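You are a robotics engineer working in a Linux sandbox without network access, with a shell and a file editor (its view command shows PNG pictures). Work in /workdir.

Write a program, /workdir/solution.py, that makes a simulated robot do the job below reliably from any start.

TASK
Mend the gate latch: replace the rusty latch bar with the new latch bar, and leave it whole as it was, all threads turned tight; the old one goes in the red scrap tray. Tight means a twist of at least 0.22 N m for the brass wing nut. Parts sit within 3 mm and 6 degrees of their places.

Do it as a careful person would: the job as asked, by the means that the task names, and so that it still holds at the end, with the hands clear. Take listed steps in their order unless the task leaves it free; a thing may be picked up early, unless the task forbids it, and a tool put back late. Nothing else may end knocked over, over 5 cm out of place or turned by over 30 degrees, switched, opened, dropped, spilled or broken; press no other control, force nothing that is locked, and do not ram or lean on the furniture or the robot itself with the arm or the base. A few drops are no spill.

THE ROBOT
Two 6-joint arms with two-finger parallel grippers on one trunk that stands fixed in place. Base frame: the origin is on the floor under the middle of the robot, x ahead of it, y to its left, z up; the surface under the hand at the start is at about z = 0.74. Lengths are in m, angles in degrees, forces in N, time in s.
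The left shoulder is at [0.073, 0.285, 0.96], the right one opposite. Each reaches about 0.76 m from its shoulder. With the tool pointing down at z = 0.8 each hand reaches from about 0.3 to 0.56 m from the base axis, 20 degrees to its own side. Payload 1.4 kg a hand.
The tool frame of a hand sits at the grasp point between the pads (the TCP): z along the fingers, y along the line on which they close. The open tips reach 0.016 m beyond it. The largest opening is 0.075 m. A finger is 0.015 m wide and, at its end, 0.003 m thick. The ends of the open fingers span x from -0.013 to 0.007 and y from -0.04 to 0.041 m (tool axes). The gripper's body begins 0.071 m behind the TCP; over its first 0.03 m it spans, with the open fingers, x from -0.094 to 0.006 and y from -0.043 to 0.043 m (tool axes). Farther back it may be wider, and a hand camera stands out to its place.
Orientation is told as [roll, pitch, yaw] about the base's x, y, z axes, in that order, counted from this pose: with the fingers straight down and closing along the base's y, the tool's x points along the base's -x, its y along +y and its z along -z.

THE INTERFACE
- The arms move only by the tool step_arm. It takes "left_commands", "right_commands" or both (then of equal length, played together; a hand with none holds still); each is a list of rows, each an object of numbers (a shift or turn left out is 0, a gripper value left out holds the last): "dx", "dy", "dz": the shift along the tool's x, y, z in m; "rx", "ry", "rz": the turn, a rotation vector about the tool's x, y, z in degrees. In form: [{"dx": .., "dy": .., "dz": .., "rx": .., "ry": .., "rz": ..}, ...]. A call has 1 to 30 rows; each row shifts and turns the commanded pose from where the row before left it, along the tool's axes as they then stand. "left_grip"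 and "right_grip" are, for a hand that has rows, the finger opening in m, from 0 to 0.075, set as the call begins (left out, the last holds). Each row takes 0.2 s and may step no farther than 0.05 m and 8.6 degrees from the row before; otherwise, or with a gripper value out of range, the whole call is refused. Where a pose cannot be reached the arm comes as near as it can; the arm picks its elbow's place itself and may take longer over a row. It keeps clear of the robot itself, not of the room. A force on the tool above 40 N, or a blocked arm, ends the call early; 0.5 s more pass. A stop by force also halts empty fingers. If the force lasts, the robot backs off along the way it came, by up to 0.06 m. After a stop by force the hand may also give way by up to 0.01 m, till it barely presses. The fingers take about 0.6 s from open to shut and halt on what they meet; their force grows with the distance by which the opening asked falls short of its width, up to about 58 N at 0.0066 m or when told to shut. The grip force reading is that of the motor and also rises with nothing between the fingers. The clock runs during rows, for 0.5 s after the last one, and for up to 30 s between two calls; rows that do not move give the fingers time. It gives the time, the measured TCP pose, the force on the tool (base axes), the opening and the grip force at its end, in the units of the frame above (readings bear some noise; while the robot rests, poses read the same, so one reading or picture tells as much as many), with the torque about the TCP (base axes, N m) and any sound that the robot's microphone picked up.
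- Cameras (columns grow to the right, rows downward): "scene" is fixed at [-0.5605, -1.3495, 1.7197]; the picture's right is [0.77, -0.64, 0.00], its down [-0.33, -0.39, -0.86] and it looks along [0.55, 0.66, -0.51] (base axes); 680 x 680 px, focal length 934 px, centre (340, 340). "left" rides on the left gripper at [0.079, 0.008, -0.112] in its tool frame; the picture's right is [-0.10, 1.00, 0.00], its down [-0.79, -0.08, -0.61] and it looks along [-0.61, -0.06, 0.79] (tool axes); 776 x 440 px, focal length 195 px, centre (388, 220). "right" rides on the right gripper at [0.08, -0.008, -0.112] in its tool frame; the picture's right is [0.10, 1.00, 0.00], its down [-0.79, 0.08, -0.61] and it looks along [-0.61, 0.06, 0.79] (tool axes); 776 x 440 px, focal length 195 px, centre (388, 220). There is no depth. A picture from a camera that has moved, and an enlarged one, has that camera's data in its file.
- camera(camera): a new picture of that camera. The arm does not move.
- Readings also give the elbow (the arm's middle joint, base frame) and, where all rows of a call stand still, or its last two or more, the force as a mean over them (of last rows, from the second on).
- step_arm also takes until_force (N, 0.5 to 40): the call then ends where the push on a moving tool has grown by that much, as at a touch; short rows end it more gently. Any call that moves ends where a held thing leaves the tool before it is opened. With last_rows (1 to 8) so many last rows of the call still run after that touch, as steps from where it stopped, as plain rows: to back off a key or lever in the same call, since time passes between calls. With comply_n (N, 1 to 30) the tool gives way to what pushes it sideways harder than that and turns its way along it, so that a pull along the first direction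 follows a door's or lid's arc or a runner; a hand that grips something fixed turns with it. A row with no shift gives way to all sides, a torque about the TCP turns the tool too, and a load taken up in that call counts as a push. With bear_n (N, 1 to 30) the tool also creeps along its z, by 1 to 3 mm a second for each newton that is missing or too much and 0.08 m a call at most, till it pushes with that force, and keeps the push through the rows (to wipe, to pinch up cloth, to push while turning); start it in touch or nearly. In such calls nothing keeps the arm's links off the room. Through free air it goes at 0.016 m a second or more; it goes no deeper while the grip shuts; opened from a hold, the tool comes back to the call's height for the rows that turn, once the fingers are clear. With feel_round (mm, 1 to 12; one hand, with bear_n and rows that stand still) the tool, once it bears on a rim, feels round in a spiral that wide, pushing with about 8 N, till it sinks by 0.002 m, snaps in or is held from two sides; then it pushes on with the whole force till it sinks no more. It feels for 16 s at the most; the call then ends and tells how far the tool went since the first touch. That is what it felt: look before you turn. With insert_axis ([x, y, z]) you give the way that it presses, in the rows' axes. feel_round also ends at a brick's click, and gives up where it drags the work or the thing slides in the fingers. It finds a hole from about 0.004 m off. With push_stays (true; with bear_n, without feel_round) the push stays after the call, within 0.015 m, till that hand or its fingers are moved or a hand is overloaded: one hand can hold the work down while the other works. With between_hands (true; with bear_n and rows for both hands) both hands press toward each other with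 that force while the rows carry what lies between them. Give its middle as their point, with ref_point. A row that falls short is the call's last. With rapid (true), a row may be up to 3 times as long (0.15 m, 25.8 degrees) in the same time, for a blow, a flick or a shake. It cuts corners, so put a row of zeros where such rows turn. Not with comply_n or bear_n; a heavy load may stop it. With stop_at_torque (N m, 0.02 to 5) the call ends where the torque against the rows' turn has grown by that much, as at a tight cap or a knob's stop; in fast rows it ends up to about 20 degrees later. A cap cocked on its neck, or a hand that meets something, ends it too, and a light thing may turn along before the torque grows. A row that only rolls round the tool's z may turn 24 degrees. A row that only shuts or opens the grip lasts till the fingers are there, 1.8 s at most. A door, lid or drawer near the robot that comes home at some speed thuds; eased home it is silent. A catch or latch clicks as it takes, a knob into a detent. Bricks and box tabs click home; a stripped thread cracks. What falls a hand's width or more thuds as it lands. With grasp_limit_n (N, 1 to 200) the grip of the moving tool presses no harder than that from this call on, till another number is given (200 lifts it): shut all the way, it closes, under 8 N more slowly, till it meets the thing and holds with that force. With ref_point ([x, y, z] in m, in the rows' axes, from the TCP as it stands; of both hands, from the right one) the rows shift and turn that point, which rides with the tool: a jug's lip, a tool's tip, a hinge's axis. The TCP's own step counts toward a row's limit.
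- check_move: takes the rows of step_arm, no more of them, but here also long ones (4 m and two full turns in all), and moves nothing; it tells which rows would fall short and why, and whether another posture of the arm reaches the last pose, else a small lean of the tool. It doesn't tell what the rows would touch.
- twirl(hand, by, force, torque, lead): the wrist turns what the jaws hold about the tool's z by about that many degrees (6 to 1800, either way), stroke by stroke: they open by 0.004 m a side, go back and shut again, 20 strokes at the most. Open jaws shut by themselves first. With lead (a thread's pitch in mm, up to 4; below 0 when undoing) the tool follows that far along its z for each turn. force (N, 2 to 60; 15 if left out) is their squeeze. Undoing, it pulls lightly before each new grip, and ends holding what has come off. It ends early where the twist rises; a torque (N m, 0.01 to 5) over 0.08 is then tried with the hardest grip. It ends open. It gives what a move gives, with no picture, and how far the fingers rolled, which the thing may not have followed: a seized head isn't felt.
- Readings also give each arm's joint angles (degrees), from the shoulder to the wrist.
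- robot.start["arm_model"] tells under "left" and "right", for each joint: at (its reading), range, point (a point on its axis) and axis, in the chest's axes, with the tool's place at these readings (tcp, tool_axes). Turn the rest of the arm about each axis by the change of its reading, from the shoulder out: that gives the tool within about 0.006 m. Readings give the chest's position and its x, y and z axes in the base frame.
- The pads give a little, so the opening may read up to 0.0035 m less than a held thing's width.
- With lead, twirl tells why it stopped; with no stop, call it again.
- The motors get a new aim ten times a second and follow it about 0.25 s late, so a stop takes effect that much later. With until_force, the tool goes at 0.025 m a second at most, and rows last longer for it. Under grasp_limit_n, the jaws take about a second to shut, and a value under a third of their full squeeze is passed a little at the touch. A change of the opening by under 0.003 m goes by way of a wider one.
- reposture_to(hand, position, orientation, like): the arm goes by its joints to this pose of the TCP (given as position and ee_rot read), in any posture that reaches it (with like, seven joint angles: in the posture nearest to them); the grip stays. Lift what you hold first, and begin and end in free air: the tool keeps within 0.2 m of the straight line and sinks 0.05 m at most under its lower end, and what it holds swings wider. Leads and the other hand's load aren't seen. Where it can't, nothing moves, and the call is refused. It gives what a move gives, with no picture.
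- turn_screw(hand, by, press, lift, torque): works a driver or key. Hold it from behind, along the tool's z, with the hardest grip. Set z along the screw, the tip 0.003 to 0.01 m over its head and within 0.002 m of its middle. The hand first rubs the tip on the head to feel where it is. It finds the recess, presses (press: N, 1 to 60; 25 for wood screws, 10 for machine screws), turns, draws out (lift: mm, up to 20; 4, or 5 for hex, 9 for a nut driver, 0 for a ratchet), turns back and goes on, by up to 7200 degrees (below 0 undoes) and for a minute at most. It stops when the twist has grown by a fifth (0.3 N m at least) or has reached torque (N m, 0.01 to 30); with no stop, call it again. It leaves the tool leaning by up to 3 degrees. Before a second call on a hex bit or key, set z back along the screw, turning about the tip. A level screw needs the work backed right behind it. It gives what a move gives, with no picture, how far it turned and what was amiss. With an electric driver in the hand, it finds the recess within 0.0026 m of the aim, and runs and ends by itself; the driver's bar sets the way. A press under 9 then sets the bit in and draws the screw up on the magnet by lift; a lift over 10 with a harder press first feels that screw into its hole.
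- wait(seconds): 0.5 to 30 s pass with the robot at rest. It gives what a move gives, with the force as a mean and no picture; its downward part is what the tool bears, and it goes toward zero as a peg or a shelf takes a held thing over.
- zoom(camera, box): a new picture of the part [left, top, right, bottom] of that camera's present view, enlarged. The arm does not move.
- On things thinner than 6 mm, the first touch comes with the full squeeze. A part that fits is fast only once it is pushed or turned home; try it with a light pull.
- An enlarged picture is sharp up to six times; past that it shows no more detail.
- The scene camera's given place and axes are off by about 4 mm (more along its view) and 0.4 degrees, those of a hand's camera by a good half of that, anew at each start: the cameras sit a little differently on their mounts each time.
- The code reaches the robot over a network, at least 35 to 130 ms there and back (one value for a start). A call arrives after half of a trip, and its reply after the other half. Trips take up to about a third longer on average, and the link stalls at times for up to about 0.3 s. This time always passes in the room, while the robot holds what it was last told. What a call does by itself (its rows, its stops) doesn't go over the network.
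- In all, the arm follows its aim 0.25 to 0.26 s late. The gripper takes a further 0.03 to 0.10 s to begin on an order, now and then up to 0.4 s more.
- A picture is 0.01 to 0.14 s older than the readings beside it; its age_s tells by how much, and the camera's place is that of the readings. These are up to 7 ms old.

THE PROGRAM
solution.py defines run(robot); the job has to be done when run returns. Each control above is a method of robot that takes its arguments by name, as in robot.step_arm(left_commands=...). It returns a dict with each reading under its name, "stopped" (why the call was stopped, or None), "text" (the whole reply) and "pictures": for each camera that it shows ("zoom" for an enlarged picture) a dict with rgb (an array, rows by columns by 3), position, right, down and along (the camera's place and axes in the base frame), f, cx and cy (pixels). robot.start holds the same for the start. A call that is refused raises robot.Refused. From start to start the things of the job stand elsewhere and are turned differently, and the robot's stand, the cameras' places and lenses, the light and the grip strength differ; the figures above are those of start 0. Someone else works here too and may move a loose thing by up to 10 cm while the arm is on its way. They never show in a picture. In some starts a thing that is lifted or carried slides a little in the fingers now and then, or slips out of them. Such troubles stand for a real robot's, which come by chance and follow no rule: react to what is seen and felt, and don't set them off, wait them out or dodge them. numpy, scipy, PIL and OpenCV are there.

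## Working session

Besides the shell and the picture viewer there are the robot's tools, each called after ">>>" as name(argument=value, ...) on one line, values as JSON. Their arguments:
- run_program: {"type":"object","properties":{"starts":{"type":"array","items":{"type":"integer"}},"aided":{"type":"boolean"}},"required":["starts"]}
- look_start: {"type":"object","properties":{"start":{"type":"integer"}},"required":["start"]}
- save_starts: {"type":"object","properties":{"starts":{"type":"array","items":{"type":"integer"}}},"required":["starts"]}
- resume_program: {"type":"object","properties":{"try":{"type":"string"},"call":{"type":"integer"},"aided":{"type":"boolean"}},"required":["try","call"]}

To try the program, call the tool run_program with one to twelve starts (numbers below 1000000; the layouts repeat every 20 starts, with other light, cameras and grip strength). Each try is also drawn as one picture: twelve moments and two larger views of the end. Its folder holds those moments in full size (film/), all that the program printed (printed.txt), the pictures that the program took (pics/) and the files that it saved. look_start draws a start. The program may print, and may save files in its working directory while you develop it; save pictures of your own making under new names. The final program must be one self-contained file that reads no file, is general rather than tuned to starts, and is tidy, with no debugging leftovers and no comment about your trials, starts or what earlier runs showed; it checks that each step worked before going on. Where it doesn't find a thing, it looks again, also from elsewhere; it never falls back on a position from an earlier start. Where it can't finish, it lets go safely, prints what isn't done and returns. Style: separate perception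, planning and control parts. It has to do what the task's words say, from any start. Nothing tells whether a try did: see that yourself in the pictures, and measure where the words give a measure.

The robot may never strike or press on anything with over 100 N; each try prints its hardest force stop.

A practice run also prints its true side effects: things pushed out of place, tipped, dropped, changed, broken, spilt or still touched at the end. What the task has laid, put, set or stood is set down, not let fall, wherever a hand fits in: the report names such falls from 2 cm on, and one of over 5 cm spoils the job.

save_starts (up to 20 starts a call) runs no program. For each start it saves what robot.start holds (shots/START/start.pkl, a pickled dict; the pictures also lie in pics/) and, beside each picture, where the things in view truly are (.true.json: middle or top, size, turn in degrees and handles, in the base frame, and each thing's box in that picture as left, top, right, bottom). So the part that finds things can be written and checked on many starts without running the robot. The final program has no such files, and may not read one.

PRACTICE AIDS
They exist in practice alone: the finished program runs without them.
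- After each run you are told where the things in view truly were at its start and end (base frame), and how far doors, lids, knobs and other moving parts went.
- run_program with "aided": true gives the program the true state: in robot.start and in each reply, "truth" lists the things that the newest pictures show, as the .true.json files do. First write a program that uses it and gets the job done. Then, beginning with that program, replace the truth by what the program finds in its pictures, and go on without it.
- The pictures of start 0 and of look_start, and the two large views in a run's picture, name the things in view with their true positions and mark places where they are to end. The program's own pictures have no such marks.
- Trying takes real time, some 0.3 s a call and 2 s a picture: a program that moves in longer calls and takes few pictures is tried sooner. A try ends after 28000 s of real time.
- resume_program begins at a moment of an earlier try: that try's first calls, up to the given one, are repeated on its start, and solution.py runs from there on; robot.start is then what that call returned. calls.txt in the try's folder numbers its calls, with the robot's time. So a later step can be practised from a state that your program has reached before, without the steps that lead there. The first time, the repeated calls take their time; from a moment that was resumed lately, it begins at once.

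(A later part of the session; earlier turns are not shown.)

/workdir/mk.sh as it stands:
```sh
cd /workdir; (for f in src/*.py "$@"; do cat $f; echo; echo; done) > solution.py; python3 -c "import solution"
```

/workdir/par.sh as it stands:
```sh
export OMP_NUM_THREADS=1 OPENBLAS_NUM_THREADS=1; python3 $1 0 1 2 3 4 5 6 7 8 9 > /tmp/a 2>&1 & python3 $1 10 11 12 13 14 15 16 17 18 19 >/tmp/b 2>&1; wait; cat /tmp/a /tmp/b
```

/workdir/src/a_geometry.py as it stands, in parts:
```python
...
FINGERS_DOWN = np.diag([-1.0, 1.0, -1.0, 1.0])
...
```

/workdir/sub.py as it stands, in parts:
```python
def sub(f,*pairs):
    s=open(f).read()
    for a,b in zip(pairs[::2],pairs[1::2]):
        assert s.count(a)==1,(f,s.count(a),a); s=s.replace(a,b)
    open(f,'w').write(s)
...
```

```bash
cd /workdir && cat src/f_plan.py src/g_arm.py
```

```text
# ======================================================================================
# Planning
# ======================================================================================


class Trouble(Exception):
    """A step did not work."""


def hand_angles(pose):
    """Roll, lean and yaw of a tool pose."""
    return Rotation.from_matrix((pose @ FINGERS_DOWN)[:3, :3]).as_euler("xyz", degrees=True)


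def hand_pose(position, angles):
    rotation = Rotation.from_euler("xyz", angles, degrees=True).as_matrix()
    return frame(rotation, position) @ FINGERS_DOWN


def interpolate(poses, stride=0.03, swing=6.5):
    """Evenly spaced tool poses after the first; a level load stays level between them."""
    path = []
    for start, end in zip(poses, poses[1:]):
        way, angles = end[:3, 3] - start[:3, 3], hand_angles(start)
        change = hand_angles(end) - angles
        count = int(max(np.linalg.norm(way) / stride, np.linalg.norm(change) / swing)) + 1
        path += [hand_pose(start[:3, 3] + share * way, angles + share * change)
                 for share in np.arange(1, count + 1) / count]
    return path


def grasp_on(kind, yaw, lean):
    """The tool's pose in a part's frame; the hand leans about the line on which it closes."""
    clear = 4 * np.cos(lean * DEG) + 6 * abs(np.sin(lean * DEG))
    return (shift(*np.add(kind.handle, (0, 0, clear)) * MM) @ turn(z=yaw) @ turn(y=lean)
            @ FINGERS_DOWN @ shift(1.5 * MM, 0, 4 * MM - FINGERTIP))


def box_distance(points, low, high):
    return np.linalg.norm(points - np.clip(points, low, high), axis=-1)


def crowding(room):
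    """The cost of having less than ample room."""
    return 12 * np.maximum(0.0, 1 - room) ** 2


@dataclass
class Transfer:
    """How one arm takes a part and where it puts it."""

    arm: "Arm"
    grasp: np.ndarray
    width: float
    target: np.ndarray
    cost: float


@dataclass
class Turning:
    """How one arm works a nut: by strokes of period degrees, between two yaws over the seat."""

    arm: "Arm"
    lean: float
    low: float
    high: float
    period: float
    cost: float


class Planner:
    """Chooses arms, grasps and ways that keep clear of the room and of the robot itself."""

    RESTS = {"left": hand_pose((0.26, 0.32, 0.95), (0, 0, 0)),
             "right": hand_pose((0.24, -0.52, 0.95), (0, 0, -45))}
    SHELF = (-1, -0.44, 0.793), (0.162, 0.44, 0.858)
    GUARDED_SHELF = (-1, -0.432, 0.793), (0.1336, 0.432, 0.854)
    GUARD = 28 * MM
    LEANS = (0, -8, 8, -16, 16, -24, 24, -32, 32)
    HOVER = 32 * MM
    HOPELESS = 16.0
    STRIPS = [(x * MM, y * MM) for x in (-140, -75, -10) for y in (-48, 48)]

    def __init__(self, scene, arms):
        self.scene, self.arms = scene, arms
        self.active = arms["right"]

    def room(self, arm, poses, opening, part=None, in_hand=None):
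        """For each tool pose, the room that is left: 1 is ample and 0 is a touch.

        The fingers may touch part; with in_hand it is carried and has to keep clear as well."""
        poses, scene, kinematics = np.array(poses), self.scene, arm.kinematics
        joints, reached = kinematics.solve(poses)
        readings = joints - scene.calibration.offset(arm.side)
        low, high = kinematics.limits
        centres, radii = kinematics.balls(joints, opening)
        read_centres, _ = kinematics.balls(readings, opening)
        upper_arm = np.linspace(*np.moveaxis(kinematics.chain(joints)[1][:, 1:3], 1, 0), 12, axis=1)
        shares = [np.where(reached, 1.0, -1.0),
                  np.minimum(readings - low, high - readings) / (8 * DEG),
                  (165 - np.abs(hand_angles(poses)[:, 2])) / 5,
                  (box_distance(read_centres, *self.GUARDED_SHELF) - radii - self.GUARD) / 0.01,
                  (np.linalg.norm(upper_arm - centres[:, :1], axis=2) - 0.07) / 0.02]
        fine = on_both_fingers([(6, 1, 16), (-6, 1, 16), (5, 5, 3), (-18, 2, 3), (5, 8, -11),
                                (-30, 2, -11), (-38, 3, -34), (-100, 25, -64)], opening)
        shares.append((apply(poses, fine)[..., 2] - TABLE + 3 * MM) / (3 * MM))
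        if in_hand is not None:
            load = apply(in_hand, part.kind.solid.extremes)
            fine, radii = np.r_[fine, load], np.r_[radii, np.zeros(len(load))]
            centres = np.concatenate([centres, apply(poses, load)], axis=1)
        shares.append((box_distance(centres, *self.SHELF) - radii) / 0.012)
        shares += self._room_round(arm, centres, radii)
        for solid, pose in scene.bodies(part):
            local = apply(inverse(pose) @ poses, fine)
            gaps = box_distance(local, solid.points.min(axis=0), solid.points.max(axis=0))
            near = gaps < 3 * MM
            gaps[near] = solid.distance(local[near])
            shares.append((gaps + MM) / (3 * MM))
        return np.clip(np.min([s.reshape(len(poses), -1).min(axis=1) for s in shares], axis=0), -2, 1)

    def _room_round(self, arm, centres, radii):
        """The room that balls have to the resting arm, the leaflet and the wall behind it."""
        other, = (each for each in self.arms.values() if each is not arm)
        rest, _ = other.kinematics.solve(self.RESTS[other.side][None])
        joints = other.kinematics.chain(rest[0])[1]
        spine = np.r_[np.linspace(joints[:3], joints[1:4], 6).reshape(-1, 3),
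                      other.kinematics.balls(rest, 0.0)[0][0]]
        gaps = np.linalg.norm(centres[..., None, :] - spine, axis=-1).min(axis=-1)
        shares = [(gaps - radii - 0.055) / 0.025]
        leaflet = self.scene.leaflet.pose
        if leaflet is not None:
            face = leaflet @ shift(y=-55 * MM) @ turn(x=-13.6)
            gaps = box_distance(apply(inverse(face), centres), (-0.21, 0, -1), (0.21, 1, 0.306))
            wall = leaflet[0, 3] + 0.075
            shares += [(gaps - radii) / 0.022, (wall - centres[..., 0] - radii) / 0.01]
        return shares

    def _dislike(self, arm, lean):
        return 0.5 * (arm is not self.active) + (lean / 20) ** 2

    def route(self, arm, start, goal, opening, part=None, in_hand=None):
        """Waypoints up, across and down, as low and as straight as there is room, and that room."""
        def lifted(pose, level):
            lowest = apply(pose, [(0, 0, FINGERTIP)])[:, 2]
            if in_hand is not None:
                lowest = np.r_[lowest, apply(pose @ in_hand, part.kind.solid.extremes)[:, 2]]
            return raised(pose, max(0.0, level - lowest.min()))

        def room_along(way):
            poses = np.array(interpolate(way, 0.012, 6))
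            return self.room(arm, np.r_[poses, raised(poses, -8 * MM)], opening, part, in_hand).min()

        detours = [None] + sorted(itertools.product((-0.06, -0.03, 0, 0.03, 0.06),
                                                    (-0.12, 0, 0.12), (0.5, 0.15, 0.85)),
                                  key=lambda detour: np.hypot(*detour[:2]))
        ends = [lifted(pose, TABLE + 0.1) for pose in (start, goal)]
        enough = min(0.95, self.room(arm, ends, opening, part, in_hand).min() - 0.15)
        best = None, -np.inf
        for detour, level in itertools.product(detours, TABLE + np.array([0.078, 0.1, 0.14])):
            way = [lifted(start, level), lifted(goal, level)]
            if detour:
                angles = hand_angles(np.array(way))
                way.insert(1, hand_pose((way[0] + way[1])[:3, 3] / 2 + (*detour[:2], 0),
                                        angles[0] + detour[2] * (angles[1] - angles[0])))
            best = max(best, (way, room_along(way)), key=lambda entry: entry[1])
            if best[1] >= enough:
                break
        return best

    def vantage(self, point, arms=None, yaw=0.0, height=0.9):
        """An arm, and a pose from which its camera overlooks a point."""
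        choices = []
        changes = np.array(list(itertools.product(np.arange(-8, 5) * 0.025, np.arange(-3, 4) * 0.05,
                                                  (0, -12, -24), {0.0, -yaw})))
        for arm in arms or self.arms.values():
            poses = [hand_pose((point[0] + x, point[1] + y, height), (0, lean, yaw + twist))
                     for x, y, lean, twist in changes]
            off_aim = changes - np.outer(changes[:, 2], (0.003, 0, 0, 0))
            costs = (np.sum((off_aim / (0.08, 0.12, 30, 60)) ** 2, axis=1) + self._dislike(arm, 0)
                     + 3 * crowding(self.room(arm, poses, 0.075)))
            choices.append((costs.min(), arm, poses[costs.argmin()]))
        cost, arm, pose = min(choices, key=lambda choice: choice[0])
        if cost > 2 * self.HOPELESS:
            raise Trouble("no camera can look there")
        return arm, pose

    def turning(self, nut):
        """The best way to work a nut on its stud."""
        seat, yaws, plans = self.scene.seat(nut), np.arange(-160, 161, 4), []
        yaws = yaws - yaw_of(seat)
        for arm, lean in itertools.product(self.arms.values(), self.LEANS):
            poses = np.array([seat @ grasp_on(NUT, yaw, lean) for yaw in yaws])
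            room = np.minimum(*(self.room(arm, raised(poses, height), NUT.opening * MM, nut)
                                for height in (0.0, 12 * MM)))
            for period, extra in ((180, 0.0), (90, 2.5)):
                count = period // 4 + 3
                for first in range(len(yaws) - count):
                    window = slice(first, first + count)
                    middle = yaws[window].mean() + yaw_of(seat)
                    cost = (crowding(room[window].min()) + self._dislike(arm, lean) + extra
                            + (middle / 150) ** 2)
                    plans.append(Turning(arm, lean, *yaws[window][[0, -1]], period, cost))
        return self._best(plans, f"no arm has room to turn the {nut.name}")

    def transfer(self, part, targets, arms=None, grasps=None):
        """The best way to bring a part to one of some targets, each given with a cost."""
        kind, plans = part.kind, []
        grasps = grasps or self.grasps(kind, self.LEANS)
        holds = np.array([grasp for grasp, _, _ in grasps])

        def costs(arm, pose):
            poses = pose @ holds
            room = np.minimum(*(self.room(arm, raised(poses, height), kind.opening * MM, part)
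                                for height in (0.0, self.HOVER)))
            roll, _, yaw = hand_angles(poses).T
            return crowding(room) + (yaw / 130) ** 2 + (roll / 30) ** 2

        for arm in arms or self.arms.values():
            taking = costs(arm, part.pose) * (arm.held is not part) + self._dislike(arm, 0)
            for target, extra in targets if taking.min() < self.HOPELESS else []:
                plans += [Transfer(arm, grasp, width, target, cost + dislike + extra) for
                          (grasp, width, dislike), cost in zip(grasps, taking + costs(arm, target))]
        plans = sorted(plans, key=lambda plan: plan.cost)[:8]
        for count, plan in enumerate(plans, 1):
            _, room = self.route(plan.arm, part.pose @ plan.grasp, plan.target @ plan.grasp,
                                 plan.width, part, inverse(plan.grasp))
            plan.cost += 0.5 * crowding(room)
            if room > 0.7:
                plans = plans[:count]
                break
        return self._best(plans, f"no arm has room to carry the {part.name}")

    def _best(self, plans, complaint):
        plans = [plan for plan in plans if plan.cost < self.HOPELESS]
        if not plans:
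            raise Trouble(complaint)
        return min(plans, key=lambda plan: plan.cost)

    @staticmethod
    def grasps(kind, leans):
        return [(grasp_on(kind, yaw, lean), width * MM, dislike + (lean / 20) ** 2)
                for yaw, width, dislike in kind.grips for lean in leans]

    def parking_places(self, part):
        """Free places on the board's wood, the nearer to the part's seat the better."""
        if part.kind is STRAP:
            spots = [(planar(146 * MM, 0, WOOD, yaw), 0.0) for yaw in (0, 180)]
            spots += [(planar(x * MM, y * MM, WOOD, yaw), 1.0)
                      for x in (-110, -40) for y in (-48, 48) for yaw in (-90, 90)]
        else:
            yaws = (0, 90, 180, 270) if part.kind is NUT else (0,)
            spots = [(planar(x, y, WOOD, yaw), 0.0) for x, y in self.STRIPS for yaw in yaws]
        board, places = self.scene.board.pose, []
        taken = np.concatenate([apply(pose, solid.extremes)
                                for solid, pose in self.scene.bodies(part, inverse(board))[1:]])
        taken = taken[taken[:, 2] < WOOD + 6 * MM]
        for spot, cost in spots:
            gaps = np.linalg.norm(apply(spot, part.kind.solid.extremes)[:, None] - taken, axis=2)
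            if gaps.min(initial=1.0) > 20 * MM:
                places.append((board @ spot, cost + 2 * apart(spot, part.seat)))
        return places

    def tray_places(self):
        """Poses for a bar lengthwise on the tray's floor."""
        return [(self.scene.tray.pose @ planar(0, y, TRAY_FLOOR, yaw) @ shift(-115 * MM), 30 * abs(y))
                for yaw in (0, 180) for y in (0.0, -0.015, 0.015)]
# ======================================================================================
# Control
# ======================================================================================


class Arm:
    """One arm, driven in true poses: it makes up for its readings' errors and its friction."""

    FRICTION = np.array([0.2, 0.6, 0.38, 0.22, 0.17, 0.22]) * DEG
    STIFFNESS = np.array([80.0, 80.0, 80.0, 10.0, 10.0, 10.0])
    PLAY = 0.15 * DEG
    ROW = ("dx", "dy", "dz", "rx", "ry", "rz")

    def __init__(self, robot, side, calibration):
        self.robot, self.side, self.calibration = robot, side, calibration
        start = robot.start
        chest = frame(orthonormal(np.transpose(start["chest axes"])), start["chest position"])
        self.kinematics = Kinematics(start["arm_model"][side], chest)
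        self._read(start)
        self.given_mount = inverse(self.read_pose) @ View(start["pictures"][side]).read_pose
        self.commanded = self.read_pose
        self.play, self.drive, self.sag = np.zeros(6), np.zeros(6), np.zeros(6)
        self.aim = self.pose
        self.held, self.in_hand, self.weight = None, None, 0.0

    def _read(self, reply):
        def reading(name):
            return np.array(reply[f"{self.side}_{name}"], float)

        self.read_pose = hand_pose(reading("position"), reading("ee_rot"))
        listed = reading("joint angles")[Kinematics.JOINTS] * DEG
        self.joints, _ = self.kinematics.solve(self.read_pose, listed)
        self.opening = float(reading("opening"))
        self.force, self.torque = reading("wrist_force"), reading("ft_torque")

    @property
    def true_joints(self):
        return self.joints + self.calibration.joint_error(self.side, self.joints, self.play)

    @property
    def pose(self):
        return self.kinematics.chain(self.true_joints)[0]

    def _to_readings(self, true_joints, play):
        rough = true_joints - self.calibration.joint_error(self.side, true_joints, play)
        return true_joints - self.calibration.joint_error(self.side, rough, play)

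    def _lead(self, joints):
        """How far the joints' aims have to lie beyond them, for friction and the load."""
        lifting = self.weight * self.kinematics.forward(joints)[1][:, 2] / self.STIFFNESS
        return self.sag + lifting + self.FRICTION * self.drive

    def _send(self, poses, grip=None):
        """Play commanded poses as one call."""
        rows, commanded = [], self.commanded
        for pose in poses:
            step = to_vector(inverse(commanded) @ pose)
            rows.append(np.r_[step[:3].round(4), (step[3:] / DEG).round(2)])
            commanded = commanded @ from_vector(rows[-1] * [1, 1, 1, DEG, DEG, DEG])
        call = {f"{self.side}_commands": [dict(zip(self.ROW, row.tolist())) for row in rows]}
        if np.any(np.linalg.norm(np.reshape(rows, (-1, 2, 3)), axis=2) > (0.049, 8.5)):
            call["rapid"] = True
        if grip is not None:
            call[f"{self.side}_grip"] = float(grip)
        before, reply = self.joints, self.robot.step_arm(**call)
        self._read(reply)
        self.commanded = commanded
        self.play = np.clip(self.play + (self.joints - before) / self.PLAY, -1, 1)
        if self.held:
            self.held.pose = self.pose @ self.in_hand
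        if reply["stopped"] or "out of reach" in reply["text"]:
            self.commanded, self.aim = self.read_pose, self.pose
            raise Trouble(f"the {self.side} arm fell short: {reply['stopped'] or 'out of reach'}")

    def follow(self, poses, grip=None):
        """Run through true poses, one a row."""
        path, reached = self.kinematics.solve(np.array([self.aim] + poses))
        if not reached.all():
            raise Trouble(f"the {self.side} arm cannot reach that far")
        play, commands = self.play, []
        for step, joints in zip(np.diff(path, axis=0), path[1:]):
            play = np.clip(play + step / self.PLAY, -1, 1)
            self.drive = np.clip(self.drive + step / self.PLAY, -1, 1)
            commands.append(self._to_readings(joints, play) + self._lead(joints))
        self.aim, commanded = poses[-1], self.kinematics.chain(np.array(commands))[0]
        for first in range(0, len(commanded), 30):
            self._send(commanded[first:first + 30], grip)
        if len(poses) > 3:
            self.play = play

    def move(self, goals, grip=None, stride=0.03, swing=7.0):
        """Go along straight lines through free air, and learn how the joints sag."""
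        self.follow(interpolate([self.aim] + goals, stride, swing), grip)
        aims, _ = self.kinematics.solve(self.commanded, self.joints)
        self.sag += 0.15 * np.clip(aims - self.joints - self._lead(self.joints), -DEG, DEG)

    def settle(self, goal, tolerance, points=((0.0, 0.0, 0.0),), tries=5):
        """Nudge the joints against their friction till some points of the tool are at goal."""
        def miss():
            gaps = (apply(goal, points) - apply(self.pose, points)) * [1, 1, 0.6]
            return np.linalg.norm(gaps, axis=1).max()

        target, _ = self.kinematics.solve(goal, self.true_joints)
        self.aim, urge, last = goal, np.zeros(6), np.zeros(6)
        for _ in range(tries):
            if miss() < tolerance:
                break
            error = np.clip(target - self.true_joints, -2 * DEG, 2 * DEG)
            urge = np.clip(urge + 0.6 * error * (last != 0), -DEG, DEG)
            self.drive, last = np.tanh(error / self.PLAY), error
            aims = self.joints + error + urge + self._lead(self.joints)
            self._send([self.kinematics.chain(aims)[0]])
        return miss()

    def grip(self, opening):
        self._send([self.commanded], opening)
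```

```bash
cd /workdir && cat src/h_job.py; cat t15.py t16.py util.py sub.py
```

```text
class Worker:
    """Looking, taking and putting, with one arm at a time."""

    def __init__(self, robot):
        self.robot = robot
        self.scene = Scene(robot)
        self.arms = {side: Arm(robot, side, self.scene.calibration) for side in Calibration.SIDES}
        self.planner = Planner(self.scene, self.arms)
        self.resting = set()

    def travel(self, arm, goal, grip=None):
        """Bring a hand to a pose by a free way, after the other has made room."""
        for other in self.arms.values():
            if other is not arm:
                self.rest(other)
        self.resting.discard(arm)
        self.planner.active = arm
        self._go(arm, goal, grip)

    def rest(self, arm):
        if arm not in self.resting:
            self._go(arm, Planner.RESTS[arm.side])
            self.resting.add(arm)

    def _go(self, arm, goal, grip=None):
        change = difference(goal, arm.aim)
        way = []
        if np.linalg.norm(change[:2]) > 0.012 or np.linalg.norm(change[3:]) > 8 * DEG:
            way, _ = self.planner.route(arm, arm.aim, goal, grip or arm.opening, arm.held, arm.in_hand)
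        if arm.held:
            arm.move(way + [goal], stride=0.015, swing=6)
        else:
            arm.move(way + [goal], grip, stride=0.035, swing=12)

    def look(self, arm, wide=False):
        """A picture, by which the arm is corrected if it is over the board."""
        view = self.scene.picture(arm, wide)
        over = np.abs(apply(inverse(self.scene.board.pose), arm.pose[:3, 3])[:2]) < (0.17, 0.1)
        if over.all() and not self.scene.align(arm, view):
            raise Trouble("the latch board is not where it was")
        return view

    def overlook(self, point, arms=None, yaw=0.0, height=0.9):
        arm, pose = self.planner.vantage(point, arms, yaw, height)
        self.travel(arm, pose, 0.075)
        return arm

    def find(self, thing):
        """Search for a thing where it was, and then all over the table."""
        middle = self.scene.board.pose[:3, 3]
        points = [] if thing.pose is None else [apply(thing.pose, np.multiply(thing.kind.handle, MM))]
        points += [middle + (x, y, 0) for x in (0, 0.12, -0.1) for y in (-0.3, 0, 0.27, -0.15, 0.14)]
        for point in points:
            arm = self.overlook(point)
            for wide in (False, True):
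                if self.scene.seek(self.look(arm, wide), thing, shift(*point), 0.2 + 0.1 * wide):
                    return
        raise Trouble(f"the {thing.name} is nowhere to be seen")

    def hover(self, arm, part, grasp):
        """Go over a part and measure it. Tells whether it still lies where it was thought."""
        thought = part.pose
        self.travel(arm, raised(thought @ grasp, Planner.HOVER), part.kind.opening * MM)
        if not self.scene.measure(self.look(arm), part):
            self.find(part)
            return False
        return apart(thought, part.pose, part.kind.solid.extremes) < 0.012

    def close_in(self, arm, part, grasp):
        """Lower the open fingers round a part that has just been measured."""
        goal = part.pose @ grasp
        arm.move([raised(goal, 22 * MM), goal], stride=0.008)
        if not self.scene.measure(self.look(arm), part, spread(1.5, 1, 1, 2)):
            raise Trouble(f"the {part.name} is not between the fingers")
        arm.settle(part.pose @ grasp, 1.0 * MM, tries=3)

    def shut(self, arm, part, width):
        arm.grip(0.0)
        if not -4.5 * MM < arm.opening - width < 2.5 * MM:
            raise Trouble(f"the fingers have not got the {part.name}")

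    def carry(self, arm, part, height):
        """Lift what the fingers hold straight up."""
        arm.held, arm.in_hand, arm.weight = part, inverse(arm.pose) @ part.pose, part.kind.weight
        arm.follow(interpolate([arm.aim, raised(arm.aim, height)], 0.005))

    def take(self, part, targets, arms=None, grasps=None):
        """Pick up a part so that it can go to one of the targets() and return the plan."""
        for _ in range(4):
            plan = self.planner.transfer(part, targets(), arms, grasps)
            if self.hover(plan.arm, part, plan.grasp):
                self.close_in(plan.arm, part, plan.grasp)
                self.shut(plan.arm, part, plan.width)
                self.carry(plan.arm, part, max(0.01, TABLE + STUD_TOP + 0.012 - part.pose[2, 3]))
                self.check_hold(plan.arm)
                return plan
        raise Trouble(f"the {part.name} does not stay put")

    def check_hold(self, arm):
        """Measure how the held part sits in the fingers."""
        part, view = arm.held, self.look(arm)
        if arm.opening < 8 * MM or not any(
                self.scene.measure(view, part, sigma, arm.pose @ arm.in_hand)
                for sigma in (spread(1.5, 1.5, 2, 2), spread(6, 6, 12, 8))):
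            raise Trouble(f"the {part.name} has slipped in the fingers")
        arm.in_hand = inverse(arm.pose) @ part.pose
        return view

    def press_down(self, arm, goal):
        """Lower the hand to goal, and on till what it holds bears on something."""
        for depth in np.arange(3, 16, 2) * MM:
            arm.follow(interpolate([arm.aim, raised(goal, -depth)], 0.003))
            if arm.pose[2, 3] - arm.aim[2, 3] > 2.2 * MM:
                return
        raise Trouble(f"the {arm.held.name} has not touched down")

    def let_go(self, arm, opening):
        """Open the fingers where they are and draw them up."""
        arm.held, arm.in_hand, arm.weight = None, None, 0.0
        arm.follow([arm.pose])
        arm.grip(opening)
        arm.move([raised(arm.aim, Planner.HOVER)], stride=0.01)

    def put(self, arm, targets):
        """Set the held part down at the best of the targets()."""
        part = arm.held
        for _ in range(2):
            hold = [(inverse(arm.in_hand), arm.opening, 0.0)]
            target = self.planner.transfer(part, targets(), [arm], hold).target
            self.travel(arm, raised(target @ inverse(arm.in_hand), 0.01 + 0.03 * (part.kind is RUSTY_BAR)))
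            view = self.check_hold(arm)
            if part.kind is not RUSTY_BAR or self.tray_stays(arm, view):
                break
        self.press_down(arm, target @ inverse(arm.in_hand))
        self.let_go(arm, part.kind.opening * MM)
        if not self.scene.measure(self.look(arm), part):
            raise Trouble(f"the {part.name} does not lie where it was put")

    def tray_stays(self, arm, view):
        tray, thought = self.scene.tray, self.scene.tray.pose
        if not self.scene.seek(self.look(arm, wide=True), tray, thought, 0.15, 0.6):
            raise Trouble("the tray is not under the hand")
        return apart(thought, tray.pose, TRAY.solid.extremes) < 6 * MM

    def thread_on(self, arm, yaw, sink):
        """Bring the held part's holes onto their studs, till it has sunk so far below their tops."""
        part, scene = arm.held, self.scene
        mouth, holes = STUD_TOP - part.seat[2, 3], np.array(part.kind.holes) * MM

        def over_seat(height):
            return scene.seat(part) @ planar(0, 0, height, yaw) @ inverse(arm.in_hand)

        self.travel(arm, over_seat(mouth + 10 * MM))
        self.check_hold(arm)
        for _ in range(8):
            arm.move([over_seat(mouth + 4 * MM), over_seat(mouth + 2 * MM)], stride=0.004)
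            self.check_hold(arm)
            arm.settle(over_seat(mouth + 1.5 * MM), 0.5 * MM, apply(arm.in_hand, holes))
            arm.follow([over_seat(mouth - depth * MM) for depth in (0, 1, 2, 3.5, 5)])
            self.check_hold(arm)
            depth = mouth - apply(scene.from_seat(part), holes)[:, 2].max()
            if scene.on_stud(part) and depth > sink:
                return over_seat
        raise Trouble(f"the {part.name} does not go onto its stud")


class Mender(Worker):
    """The steps of the job."""

    FREE_HEIGHT = STUD_TOP - 3 * MM
    TWIST = 0.44
    TWIST_PER_DEGREE = 0.021
    ATTEMPTS = 5

    def survey(self):
        scene, right, left = self.scene, self.arms["right"], self.arms["left"]
        for arm in (right, left):
            scene.calibrate_mount(arm)
        view = scene.picture(right, wide=True)
        if not (scene.glimpse_board(view) and scene.align(right, view)):
            raise Trouble("the latch board is nowhere to be seen")
        scene.seek(view, scene.leaflet, shift(0.2) @ scene.board.pose, 0.2, 0.6)
        for arm, thing, end in ((left, scene.tray, -0.12), (right, scene.new_bar, 0.1)):
            for yaw, height, share in ((0, 0.92, 1), (60, 0.87, 0.6), (-60, 0.87, 0.8), (0, 0.95, 1)):
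                self.overlook(apply(scene.board.pose, (end * share, 0, 0)), [arm], yaw, height)
                self.look(arm)
            view = self.look(arm, wide=True)
            scene.seek(view, scene.leaflet, shift(0.2) @ scene.board.pose, 0.2, 0.6)
            if not scene.seek(view, thing, arm.pose, 0.4):
                self.find(thing)

    def regrip(self, nut, plan, undoing):
        """The grasp on a nut that leaves the longest stroke, its width, and the hand's yaw."""
        wings = yaw_of(self.scene.from_seat(nut))
        if undoing:
            yaw = plan.low + (wings + 90 - plan.low) % plan.period
        else:
            yaw = plan.high - (plan.high - wings - 90) % plan.period
        width = NUT.grips[round((yaw - wings) / 90) % 4][1] * MM
        return grasp_on(NUT, yaw - wings, plan.lean), width, yaw

    def swing(self, nut, plan, yaws, heights, grip=None):
        """Turn the hand round a nut's stud between two yaws and two heights over the seat."""
        count = int(abs(yaws[1] - yaws[0]) / 15) + 2
        plan.arm.follow([raised(self.scene.seat(nut), height) @ grasp_on(NUT, yaw, plan.lean) for
                         yaw, height in np.linspace(*np.transpose([yaws, heights]), count)[1:]], grip)

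    def stroke(self, nut, plan, start, end, press=0.0):
        """Turn the gripped nut along its thread."""
        rise, height = PITCH * (end - start) / 360, self.scene.from_seat(nut)[2, 3] - press
        self.swing(nut, plan, (start, end), (height, height + rise))
        nut.pose = nut.pose @ planar(0, 0, rise, end - start)

    def measure_on_stud(self, arm, nut):
        """Measure a nut on its stud and return its height over the seat."""
        scene, view = self.scene, self.look(arm)
        expected = scene.from_seat(nut)[2, 3]
        if not scene.measure(view, nut, spread(0.5, 1, 1, 8)):
            raise Trouble(f"the {nut.name} is not as it was left")
        seen = scene.from_seat(nut)
        height = (expected + seen[2, 3]) / 2
        nut.pose = scene.seat(nut) @ planar(0, 0, height, yaw_of(seen))
        return height

    def grip_anew(self, nut, plan, yaw, undoing):
        """Open, swing back and grip the nut again. Returns the hand's yaw."""
        arm, height = plan.arm, self.scene.from_seat(nut)[2, 3]
        self.swing(nut, plan, (yaw, yaw), (height, height), NUT.opening * MM)
        grasp, width, start = self.regrip(nut, plan, undoing)
        self.swing(nut, plan, (yaw, start), (height, height))
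        before = yaw_of(nut.pose)
        self.measure_on_stud(arm, nut)
        change = wrap(yaw_of(nut.pose) - before)
        if abs(change) > 2:
            arm.move([nut.pose @ grasp])
        arm.settle(nut.pose @ grasp, 1.3 * MM, tries=2)
        self.shut(arm, nut, width)
        return start + change

    def grip_on_stud(self, nut, plan, undoing):
        """Come down on a nut that is on its stud and grip it. Returns the hand's yaw."""
        grasp, width, yaw = self.regrip(nut, plan, undoing)
        before = yaw_of(nut.pose)
        if not self.hover(plan.arm, nut, grasp):
            raise Trouble(f"the {nut.name} is not as it was thought")
        self.close_in(plan.arm, nut, grasp)
        self.measure_on_stud(plan.arm, nut)
        self.shut(plan.arm, nut, width)
        return yaw + wrap(yaw_of(nut.pose) - before)

    def comes_off(self, arm):
        """Pull lightly on what the fingers hold, and tell whether it follows."""
        aim, before = arm.aim, arm.pose[2, 3]
        arm.follow([raised(aim, before - aim[2, 3] + lift * MM) for lift in (2.5, 5)])
        if arm.pose[2, 3] - before > 2.8 * MM:
            return True
        arm.follow([aim])
        return False

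    def unscrew(self, nut):
        """Undo a nut and lay it aside."""
        scene = self.scene
        if not scene.on_stud(nut):
            return
        plan = self.planner.turning(nut)
        arm, yaw = plan.arm, self.grip_on_stud(nut, plan, undoing=True)
        for _ in range(int(9 * 360 / plan.period)):
            self.stroke(nut, plan, yaw, plan.high)
            in_hand = inverse(arm.pose) @ nut.pose
            if nut.pose[2, 3] - TABLE > self.FREE_HEIGHT and self.comes_off(arm):
                nut.pose = arm.pose @ in_hand
                self.carry(arm, nut, 5 * MM)
                self.check_hold(arm)
                return self.put(arm, lambda: self.planner.parking_places(nut))
            yaw = self.grip_anew(nut, plan, plan.high, undoing=True)
        raise Trouble(f"the {nut.name} does not come off")

    def start_thread(self, nut, plan):
        """Fetch a nut and turn it onto its stud till it holds. Returns the hand's yaw."""
        arm, scene, options = plan.arm, self.scene, []
        for (yaw, _, _), grasp in zip(NUT.grips, Planner.grasps(NUT, [plan.lean])):
            target = [(scene.seat(nut) @ planar(0, 0, 9 * MM, plan.high - 4 - yaw), 0.0)]
            try:
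                options.append((self.planner.transfer(nut, target, [arm], [grasp]).cost, yaw, grasp, target))
            except Trouble:
                continue
        if not options:
            raise Trouble(f"the {nut.name} lies out of reach")
        _, yaw, grasp, target = min(options, key=lambda option: option[0])
        self.take(nut, lambda: target, [arm], [grasp])
        for _ in range(3):
            over_seat = self.thread_on(arm, plan.high - 4 - yaw, 0.5 * MM)
            seen = scene.from_seat(nut)
            turned = plan.low - plan.high + 4
            start = inverse(scene.seat(nut)) @ over_seat(seen[2, 3] - 3 * MM)
            arm.follow([scene.seat(nut) @ planar(0, 0, PITCH * angle / 360, angle) @ start
                        for angle in np.linspace(0, turned, int(-turned / 8) + 2)])
            if not self.comes_off(arm):
                arm.held, arm.in_hand, arm.weight = None, None, 0.0
                nut.pose = scene.seat(nut) @ planar(0, 0, seen[2, 3] + PITCH * turned / 360,
                                                    yaw_of(scene.from_seat(nut)))
                return plan.low
        raise Trouble(f"the {nut.name} does not catch its thread")

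    def screw_tight(self, nut):
        """Put a nut on and turn it till the twist is well over what counts as tight."""
        scene, plan = self.scene, self.planner.turning(nut)
        arm = plan.arm
        if scene.on_stud(nut):
            yaw = self.grip_on_stud(nut, plan, undoing=False)
        else:
            yaw = self.grip_anew(nut, plan, self.start_thread(nut, plan), undoing=False)
        for _ in range(int(10 * 360 / plan.period)):
            twist = 0.2
            while yaw > plan.low + 1 and twist < self.TWIST:
                free_run = (scene.from_seat(nut)[2, 3] - 0.9 * MM) / PITCH * 360
                angle = max(free_run, (self.TWIST + 0.08 - max(twist, 0.0)) / self.TWIST_PER_DEGREE)
                end = max(plan.low, yaw - angle)
                self.stroke(nut, plan, yaw, end, press=1 * MM)
                yaw, twist = end, arm.torque[2]
            if twist >= self.TWIST:
                self.let_go(arm, NUT.opening * MM)
                if self.measure_on_stud(arm, nut) > 1.5 * MM:
                    raise Trouble(f"the {nut.name} binds before it is down")
                return
            yaw = self.grip_anew(nut, plan, yaw, undoing=False)
        raise Trouble(f"the {nut.name} does not get tight")

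    def lay_aside(self, part):
        if self.scene.on_stud(part):
            def places():
                return self.planner.parking_places(part)

            self.put(self.take(part, places).arm, places)

    def scrap(self, bar):
        self.find(self.scene.tray)
        if not self.scene.in_tray(bar):
            self.put(self.take(bar, self.planner.tray_places).arm, self.planner.tray_places)
        if not self.scene.in_tray(bar):
            raise Trouble(f"the {bar.name} is not in the tray")

    def fit(self, part):
        """Lay a part over its studs, down on its seat."""
        scene = self.scene

        def seats():
            return [(scene.seat(part) @ turn(z=yaw), 2.0 * bool(yaw))
                    for yaw in range(0, 360, part.kind.symmetry)]

        plan = self.take(part, seats)
        symmetry = part.kind.symmetry
        yaw = symmetry * round(yaw_of(inverse(scene.seat(part)) @ plan.target) / symmetry)
        over_seat = self.thread_on(plan.arm, yaw, 2 * MM)
        plan.arm.follow(interpolate([plan.arm.aim, over_seat(2 * MM)], 0.003))
        self.check_hold(plan.arm)
        self.press_down(plan.arm, over_seat(0.0))
        self.let_go(plan.arm, part.kind.opening * MM)
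        if not scene.measure(self.look(plan.arm), part) or not self.seated(part):
            raise Trouble(f"the {part.name} does not sit right")

    def seated(self, part):
        seen = self.scene.from_seat(part)
        yaw = 0.0 if part.kind is NUT else wrap(yaw_of(seen), part.kind.symmetry)
        seen = seen @ turn(z=yaw - yaw_of(seen))
        return apart(seen, np.eye(4), [np.multiply(part.kind.handle, MM)]) < 2.2 * MM and abs(yaw) < 4

    def recover(self):
        """Let go safely of whatever a hand still has, and back off."""
        for arm in self.arms.values():
            if arm not in self.resting:
                self.let_go(arm, max(arm.opening, min(0.075, arm.opening + 0.012)))

    def steps(self):
        scene = self.scene
        return ([(self.unscrew, nut) for nut in scene.nuts]
                + [(self.lay_aside, scene.strap), (self.lay_aside, scene.rosette),
                   (self.scrap, scene.rusty_bar)]
                + [(self.fit, part) for part in (scene.new_bar, scene.rosette, scene.strap)]
                + [(self.screw_tight, nut) for nut in scene.nuts])

    def mend(self):
        self.survey()
        for step, part in self.steps():
            for attempt in range(3):
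                try:
                    step(part)
                    break
                except Trouble as trouble:
                    print(f"Trouble: {trouble}")
                    self.recover()
                    self.find(part)
            else:
                return


def run(robot):
    Mender(robot).mend()
import pickle,time,sys
from solution import *
from util import truth
np.set_printoptions(suppress=True, linewidth=200, precision=1)
for s in map(int,sys.argv[1:]):
    st=pickle.load(open(f'shots/{s}/start.pkl','rb')); T=truth(s)
    class R: start=st
    sc=Scene(R); a=Arm(R,'right',sc.calibration); v=sc.prepare(a,st['pictures']['right']); t=time.time()
    P=lambda n,dx=0,dy=0:planar(*T[n]['centre'][:2],TABLE,T[n]['yaw']+dy)@shift(dx)
    B=P('latch board'); sc.glimpse_board(v); e=lambda A,B:np.r_[(A-B)[:2,3]*1e3,wrap(yaw_of(A)-yaw_of(B))]
    print(s,e(sc.board.pose,B),f'{time.time()-t:.1f}s',end=' '); t=time.time(); ok=sc.align(a,v); print(ok,e(sc.board.pose,B),f'{time.time()-t:.1f}s',end=' ')
    J=Scene._judge; sup=[]
    sc._judge=lambda *k:(lambda f:(sup.append(f.support),f)[1])(J(sc,*k))
    for th,Q,near,r in((sc.leaflet,P('gate latch leaflet'),shift(.2)@sc.board.pose,.2),(sc.tray,P('red scrap tray',0,90),sc.board.pose,.5),(sc.new_bar,P('new latch bar',-.115),sc.board.pose,.5)):
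        t=time.time(); sup.clear()
        print('|',e(B@inverse(sc.board.pose)@th.pose,Q) if sc.seek(v,th,near,r,.3) else None,f'{max(sup+[0]):.2f} {time.time()-t:.1f}s',end=' ')
    print()
import pickle,time,sys
from solution import *
from util import truth
np.set_printoptions(suppress=True, linewidth=200, precision=0)
def setup(s):
    st=pickle.load(open(f'shots/{s%20}/start.pkl','rb')); T=truth(s)
    class R: start=st
    m=Mender(R); sc=m.scene
    P=lambda n,dx=0,dy=0:planar(*T[n]['centre'][:2],TABLE,T[n]['yaw']+dy)@shift(dx)
    sc.board.pose=P('latch board'); sc.leaflet.pose=P('gate latch leaflet'); sc.tray.pose=P('red scrap tray',0,90)
    for p in sc.parts: p.pose=sc.seat(p)
    sc.new_bar.pose=P('new latch bar',-.115); return m
def plan(m):
    sc=m.scene; pl=m.planner
    def tr(p,tg,arms=None,gr=None):
        t=pl.transfer(p,tg,arms,gr); pl.active=t.arm; a,b=hand_angles(p.pose@t.grasp),hand_angles(t.target@t.grasp)
        if p.kind is NUT: print(f'>{(inverse(sc.board.pose)@t.target)[:2,3]*1e3}c{t.cost:.1f}',end=' ')
        else:
            w,r=pl.route(t.arm,p.pose@t.grasp,t.target@t.grasp,t.width,p,inverse(t.grasp))
            print(f'|{p.name[:3]} {t.arm.side[0]}{a[1]:.0f} y{a[2]:.0f}>{b[2]:.0f} c{t.cost:.1f}'+(f' r{r:.1f}' if r<.8 else '')+('*' if len(w)>2 else ''),end='')
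        p.pose=t.target
    try:
        for n in sc.nuts:
            t=pl.turning(n); pl.active=t.arm; print(f'|{t.arm.side[0]}{t.lean} /{t.period} c{t.cost:.1f}',end=''); n.pose=raised(n.pose,.02); t.arm.held=n
            tr(n,pl.parking_places(n),[t.arm],pl.grasps(NUT,[t.lean])[1:2]); t.arm.held=None
        for p in(sc.strap,sc.rosette): tr(p,pl.parking_places(p))
        tr(sc.rusty_bar,pl.tray_places()); tr(sc.new_bar,[(sc.seat(sc.new_bar),0)])
    except Trouble as e: print('FAIL',e,end='')
if __name__=='__main__':
  for s in map(int,sys.argv[1:]):
    t0=time.time(); print(s,end=''); plan(setup(s)); print(f' {time.time()-t0:.0f}s')
import json, numpy as np, cv2, pickle
from PIL import Image
def load(path):
    p={k:(np.array(v) if isinstance(v,list) else v) for k,v in json.load(open(path[:-4]+'.json')).items()}
    p['rgb']=np.array(Image.open(path).convert('RGB')); return p
def proj(p,X):
    d=np.array(X)-p['position']; z=d@p['along']
    return np.stack([p['cx']+p['f']*(d@p['right'])/z,p['cy']+p['f']*(d@p['down'])/z],-1)
def rect(p,o,ex,ey,xr,yr,s,grid=10):
    xs=np.arange(xr[0],xr[1],1/s);ys=np.arange(yr[1],yr[0],-1/s)
    X,Y=np.meshgrid(xs,ys)
    uv=proj(p,np.array(o)+X[...,None]*ex/1000+Y[...,None]*ey/1000).astype(np.float32)-.5
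    im=cv2.remap(p['rgb'],uv[...,0],uv[...,1],cv2.INTER_CUBIC); im=(255*(im/255.)**.7).astype(np.uint8); g=im.copy()
    for x in range(-300,300,grid):
        if xr[0]<=x<xr[1]:
            c=int((x-xr[0])*s);cv2.line(g,(c,0),(c,9999),(0,255,255));cv2.putText(im,str(x),(c+1,10),0,.35,(0,0,255));cv2.putText(g,str(x),(c+1,10),0,.35,(0,0,255))
        if yr[0]<x<=yr[1]:
            r=int((yr[1]-x)*s);cv2.line(g,(0,r),(9999,r),(0,255,255));cv2.putText(im,str(x),(0,r-1),0,.35,(0,0,255));cv2.putText(g,str(x),(0,r-1),0,.35,(0,0,255))
    return cv2.addWeighted(im,.7,g,.3,0)
def axes(yaw):
    a=np.radians(yaw);return np.array([np.cos(a),np.sin(a),0]),np.array([-np.sin(a),np.cos(a),0])
def stack(ims,out='/workdir/pics/m.png'):
    w=max(i.shape[1] for i in ims)
    Image.fromarray(np.vstack([np.pad(i,((0,0),(0,w-i.shape[1]),(0,0))) for i in ims])).save(out)
def hs(ims):
    h=max(i.shape[0] for i in ims)
    return np.hstack([np.pad(i,((0,h-i.shape[0]),(0,0),(0,0))) for i in ims])
def truth(s):
    th={}
    for c in ['scene','right','left']:
        for t in json.load(open(f'/workdir/shots/{s%20}/pics/000_{c}.true.json'))['things']:
            if 'centre' in t: th[t['name']]=t
    return th
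def sub(f,*pairs):
    s=open(f).read()
    for a,b in zip(pairs[::2],pairs[1::2]):
        assert s.count(a)==1,(f,s.count(a),a); s=s.replace(a,b)
    open(f,'w').write(s)
def cut(f,a,b,new):
    s=open(f).read(); i=s.index(a); j=s.index(b,i+1) if b else len(s); open(f,'w').write(s[:i]+new+s[j:])
```

```bash
cd /workdir && python3 -c "
from sub import *
sub('src/f_plan.py','(pose @ FINGERS_DOWN)[:3, :3]','(pose @ FINGERS_DOWN)[..., :3, :3]')
" && sh mk.sh && time sh par.sh t16.py; tail -30 exp2.py
```

```text
0|r0 /180 c0.0>[-140.  -48.]c0.1 |r0 /180 c0.0>[-10. -48.]c0.1 |r0 /180 c0.0>[-75. -48.]c0.3 |str r0 y-6>-6 c0.2|ros r-8 y-29>-29 c0.6|rus r0 y24>-60 c0.5|new r0 y78>-66 c1.4 3s
1|r0 /180 c0.0>[-140.  -48.]c0.1 |r0 /180 c0.0>[-10. -48.]c0.2 |r0 /180 c0.0>[-10.  48.]c0.2 |str r0 y-22>-22 c0.2|ros r0 y0>0 c0.5|rus l-8 y-7>-75 c1.1|new r0 y77>-37 c1.0 3s
2|r0 /180 c0.0>[-140.  -48.]c0.1 |r0 /180 c0.0>[-10. -48.]c0.1 |r-16 /180 c0.9>[-75.  48.]c0.9 |str r-8 y3>3 c0.3|ros r-8 y-19>-19 c0.3|rus r0 y33>-60 c0.5|new r0 y69>-12 c0.4 3s
3|l-8 /90 c3.2>[-140.  -48.]c0.3 |r0 /180 c0.5>[-10. -48.]c0.2 |r-8 /180 c0.2>[-75. -48.]c0.5 |str r0 y-12>-12 c0.2|ros l-24 y-35>-35 c2.5|rus l0 y3>-75 c0.4|new r-8 y88>-27 c1.2* 4s
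4|r0 /180 c0.1>[-140.   48.]c0.1 |r0 /180 c0.0>[-10. -48.]c0.1 |r0 /180 c0.0>[-10.  48.]c0.1 |str r0 y8>8 c0.2|ros r-8 y-15>-15 c0.3|rus l0 y-7>75 c0.9|new r0 y74>-7 c1.3 r0.8 3s
5|r0 /180 c0.0>[-140.  -48.]c0.2 |r8 /90 c2.7>[-10. -48.]c0.3 |r0 /180 c0.0>[-75. -48.]c0.4 |str r0 y-26>64 c1.5|ros r8 y132>132 c2.3|rus r0 y19>-45 c6.6 r0.0|new r0 y80>-41 c6.5 r0.0 3s
6|r0 /180 c0.0>[-140.  -48.]c0.1 |r0 /180 c0.0>[-10. -48.]c0.1 |r0 /180 c0.0>[-10.  48.]c0.1 |str r0 y2>2 c0.2|ros r-8 y-20>-20 c0.3|rus l0 y17>-75 c0.9|new r0 y-48>2 c0.6 3s
7|r0 /180 c0.0>[-140.  -48.]c0.1 |r0 /180 c0.0>[-10. -48.]c0.2 |r0 /180 c0.0>[-10.  48.]c0.3 |str r0 y-20>-20 c0.2|ros r0 y2>2 c0.5|rus r-24 y-35>75 c1.9*|new r0 y70>-20 c0.3 3s
8|r0 /180 c0.0>[-140.   48.]c0.1 |r0 /180 c0.0>[-10.  48.]c0.2 |r0 /180 c0.0>[-75.  48.]c0.3 |str r0 y0>0 c0.2|ros r8 y22>22 c0.3|rus r0 y-15>75 c0.4|new r0 y-85>15 c0.5* 4s
9|r-8 /180 c0.8>[-75.  48.]c0.3 |r0 /90 c2.5>[-10.  48.]c0.2 |r0 /180 c0.0>[-140.   48.]c0.4 |str r0 y8>8 c0.2|ros r8 y30>30 c0.5|rus r0 y53>-45 c6.8 r0.0|new r0 y-108>23 c6.8 r0.0 3s
10|r0 /180 c0.1>[-140.  -48.]c0.1 |r24 /90 c11.4>[-75. -48.]c1.7 |r0 /180 c0.0>[-10.  48.]c0.2 |str r0 y-21>69 c1.7|ros l8 y1>1 c0.9|rus l0 y-6>-75 c6.4 r0.0|new r0 y53>-21 c0.7 3s
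11|r0 /180 c0.1>[-140.  -48.]c0.2 |r0 /180 c0.0>[-10. -48.]c0.2 |r0 /180 c0.0>[-10.  48.]c0.2 |str r-8 y29>29 c0.4|ros r-8 y7>7 c0.3|rus l0 y14>75 c0.9|new r0 y61>14 c0.8 3s
12|r24 /90 c5.8>[-140.   48.]c1.7 |r0 /180 c0.0>[-10.  48.]c0.3 |r0 /180 c0.1>[-75.  48.]c0.3 |str r-8 y27>27 c0.4|ros r8 y4>4 c1.8|rus l0 y12>75 c6.9 r0.0|new r0 y26>27 c0.6 3s
13|r0 /180 c0.0>[-140.  -48.]c0.1 |r0 /180 c0.0>[-10. -48.]c0.1 |r-8 /180 c0.2>[-10.  48.]c0.3 |str r0 y-2>-2 c0.2|ros r-8 y-25>-25 c0.4|rus l-24 y-17>75 c2.4|new r0 y75>-17 c0.9 3s
14|r0 /180 c0.1>[-140.  -48.]c0.1 |r0 /180 c0.0>[-10. -48.]c0.1 |r-16 /180 c0.6>[-75. -48.]c1.0 |str r-8 y-2>-2 c0.3|ros l16 y66>66 c1.8|rus r0 y28>-60 c1.1|new r-8 y48>-32 c0.7* 4s
15|r0 /180 c0.0>[-140.  -48.]c0.1 |r0 /180 c1.4>[-75. -48.]c0.3 |r0 /180 c0.0>[-10. -48.]c2.3 |str r16 y-18>-18 c0.9|ros r-8 y-40>-40 c0.6|rus r0 y27>-45 c6.7 r0.0|new r0 y65>-18 c0.3 3s
16|r-8 /180 c0.8>[-75.  48.]c0.4 |r0 /180 c0.0>[-10.  48.]c0.2 |r0 /180 c0.0>[-140.   48.]c0.4 |str r0 y16>16 c0.2|ros r8 y38>38 c0.6|rus r0 y61>-45 c6.8 r0.0|new r0 y68>1 c0.4 3s
17|r0 /180 c0.0>[-140.  -48.]c0.1 |r0 /180 c0.0>[-10. -48.]c0.1 |r0 /180 c0.0>[-10.  48.]c0.1 |str r0 y8>8 c0.2|ros r-8 y-15>-15 c0.3|rus l-16 y-37>45 c1.8|new r0 y98>-7 c1.1 3s
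18|r0 /180 c0.0>[-140.  -48.]c0.1 |r0 /180 c0.0>[-10. -48.]c0.1 |r0 /180 c0.0>[-75. -48.]c0.3 |str r0 y-5>-5 c0.2|ros r-8 y-28>-28 c0.4|rus r0 y25>-60 c0.5|new r0 y63>-20 c0.3 3s
19|r-8 /180 c0.2>[-75. -48.]c0.3 |r0 /180 c0.0>[-10. -48.]c0.1 |r-16 /180 c0.7>[-10.  48.]c0.8 |str r-8 y11>11 c0.4|ros r-8 y-11>-11 c0.5|rus l0 y-4>75 c0.9|new r0 y64>-4 c0.8 3s
            z0=where()[2]; a.follow([G(h+.004,95),G(h+.008,95)]); st('pulled')
            if where()[2]-z0>3: break
            a.follow([G(h,95)]); st('relaxed')
        a.hold_still(grip=.046); y=95
        if k>=5 or k==0: h,y=nut(look(a),h,95)
        stroke(95,y-180,h,h); y-=180; a.settle(G(h,y),.001); st('back')
    a.move([G(.03,95)],stride=.01); st('lifted'); nut(look(a),.03,95,spread(2,2,3,5))
    off={'A':np.eye(4),'B':shift(x=.0012),'C':turn(x=3),'D':shift(y=.002)}[var]
    a.move([G(.013,95,off)],.0004,stride=.01); st('above'); nut(look(a),.013,95,spread(2,2,3,5))
    for z in (11,9,7,5,3,1,-1):
        a.follow([G(z*MM,95,off)]); st(f'lower {z}')
    h,_=nut(look(a),where()[2]*MM,95,spread(2,2,3,5)); y=95
    if h>.008:
        a.follow([G(.002,95,shift(r*np.cos(t),r*np.sin(t))@off) for r in(.002,.004,.006) for t in np.arange(8)*np.pi/4]); st('wiggled')
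        a.follow([G(.002,95)]); h,_=nut(look(a),where()[2]*MM,95,spread(2,2,3,5))
    for k in range(14):
        if h<.0012:
            for y in np.arange(y-4,-86,-4):
                a.follow([G(h-.001,y)]); st(f'tighten {y:.0f}')
                if abs(a.torque[2])>{'A':3,'B':.5,'C':.9,'D':.35}[var] or abs(where()[5]-y)>25: break
            else: y=None
            if y is not None:
                nut(look(a),0,where()[5]); a.follow([G(0,y+t*(where()[5]-y)) for t in(.25,.5,.75,1)]); st('eased'); a.hold_still(grip=.046); nut(look(a),0,where()[5]); break
        else: stroke(y,-85,h-.003,h-.0036); st('turned')
        h-=.0006
        if k==0:
            a.follow([G(h+.004,-85),G(h+.008,-85)]); st('pulled'); a.follow([G(h-.002,-85)])
        a.follow([G(h,-85)]); a.hold_still(grip=.046); h,y=nut(look(a),h,-85)
        stroke(-85,y+180,h,h); y+=180; a.settle(G(h,y),.001); a.hold_still(grip=0.); st('shut')
    a.move([displaced(a.aim,np.array([0,0,.06,0,0,0]))])
real	0m32.078s
user	1m1.:00s
sys	0m1.417s
```

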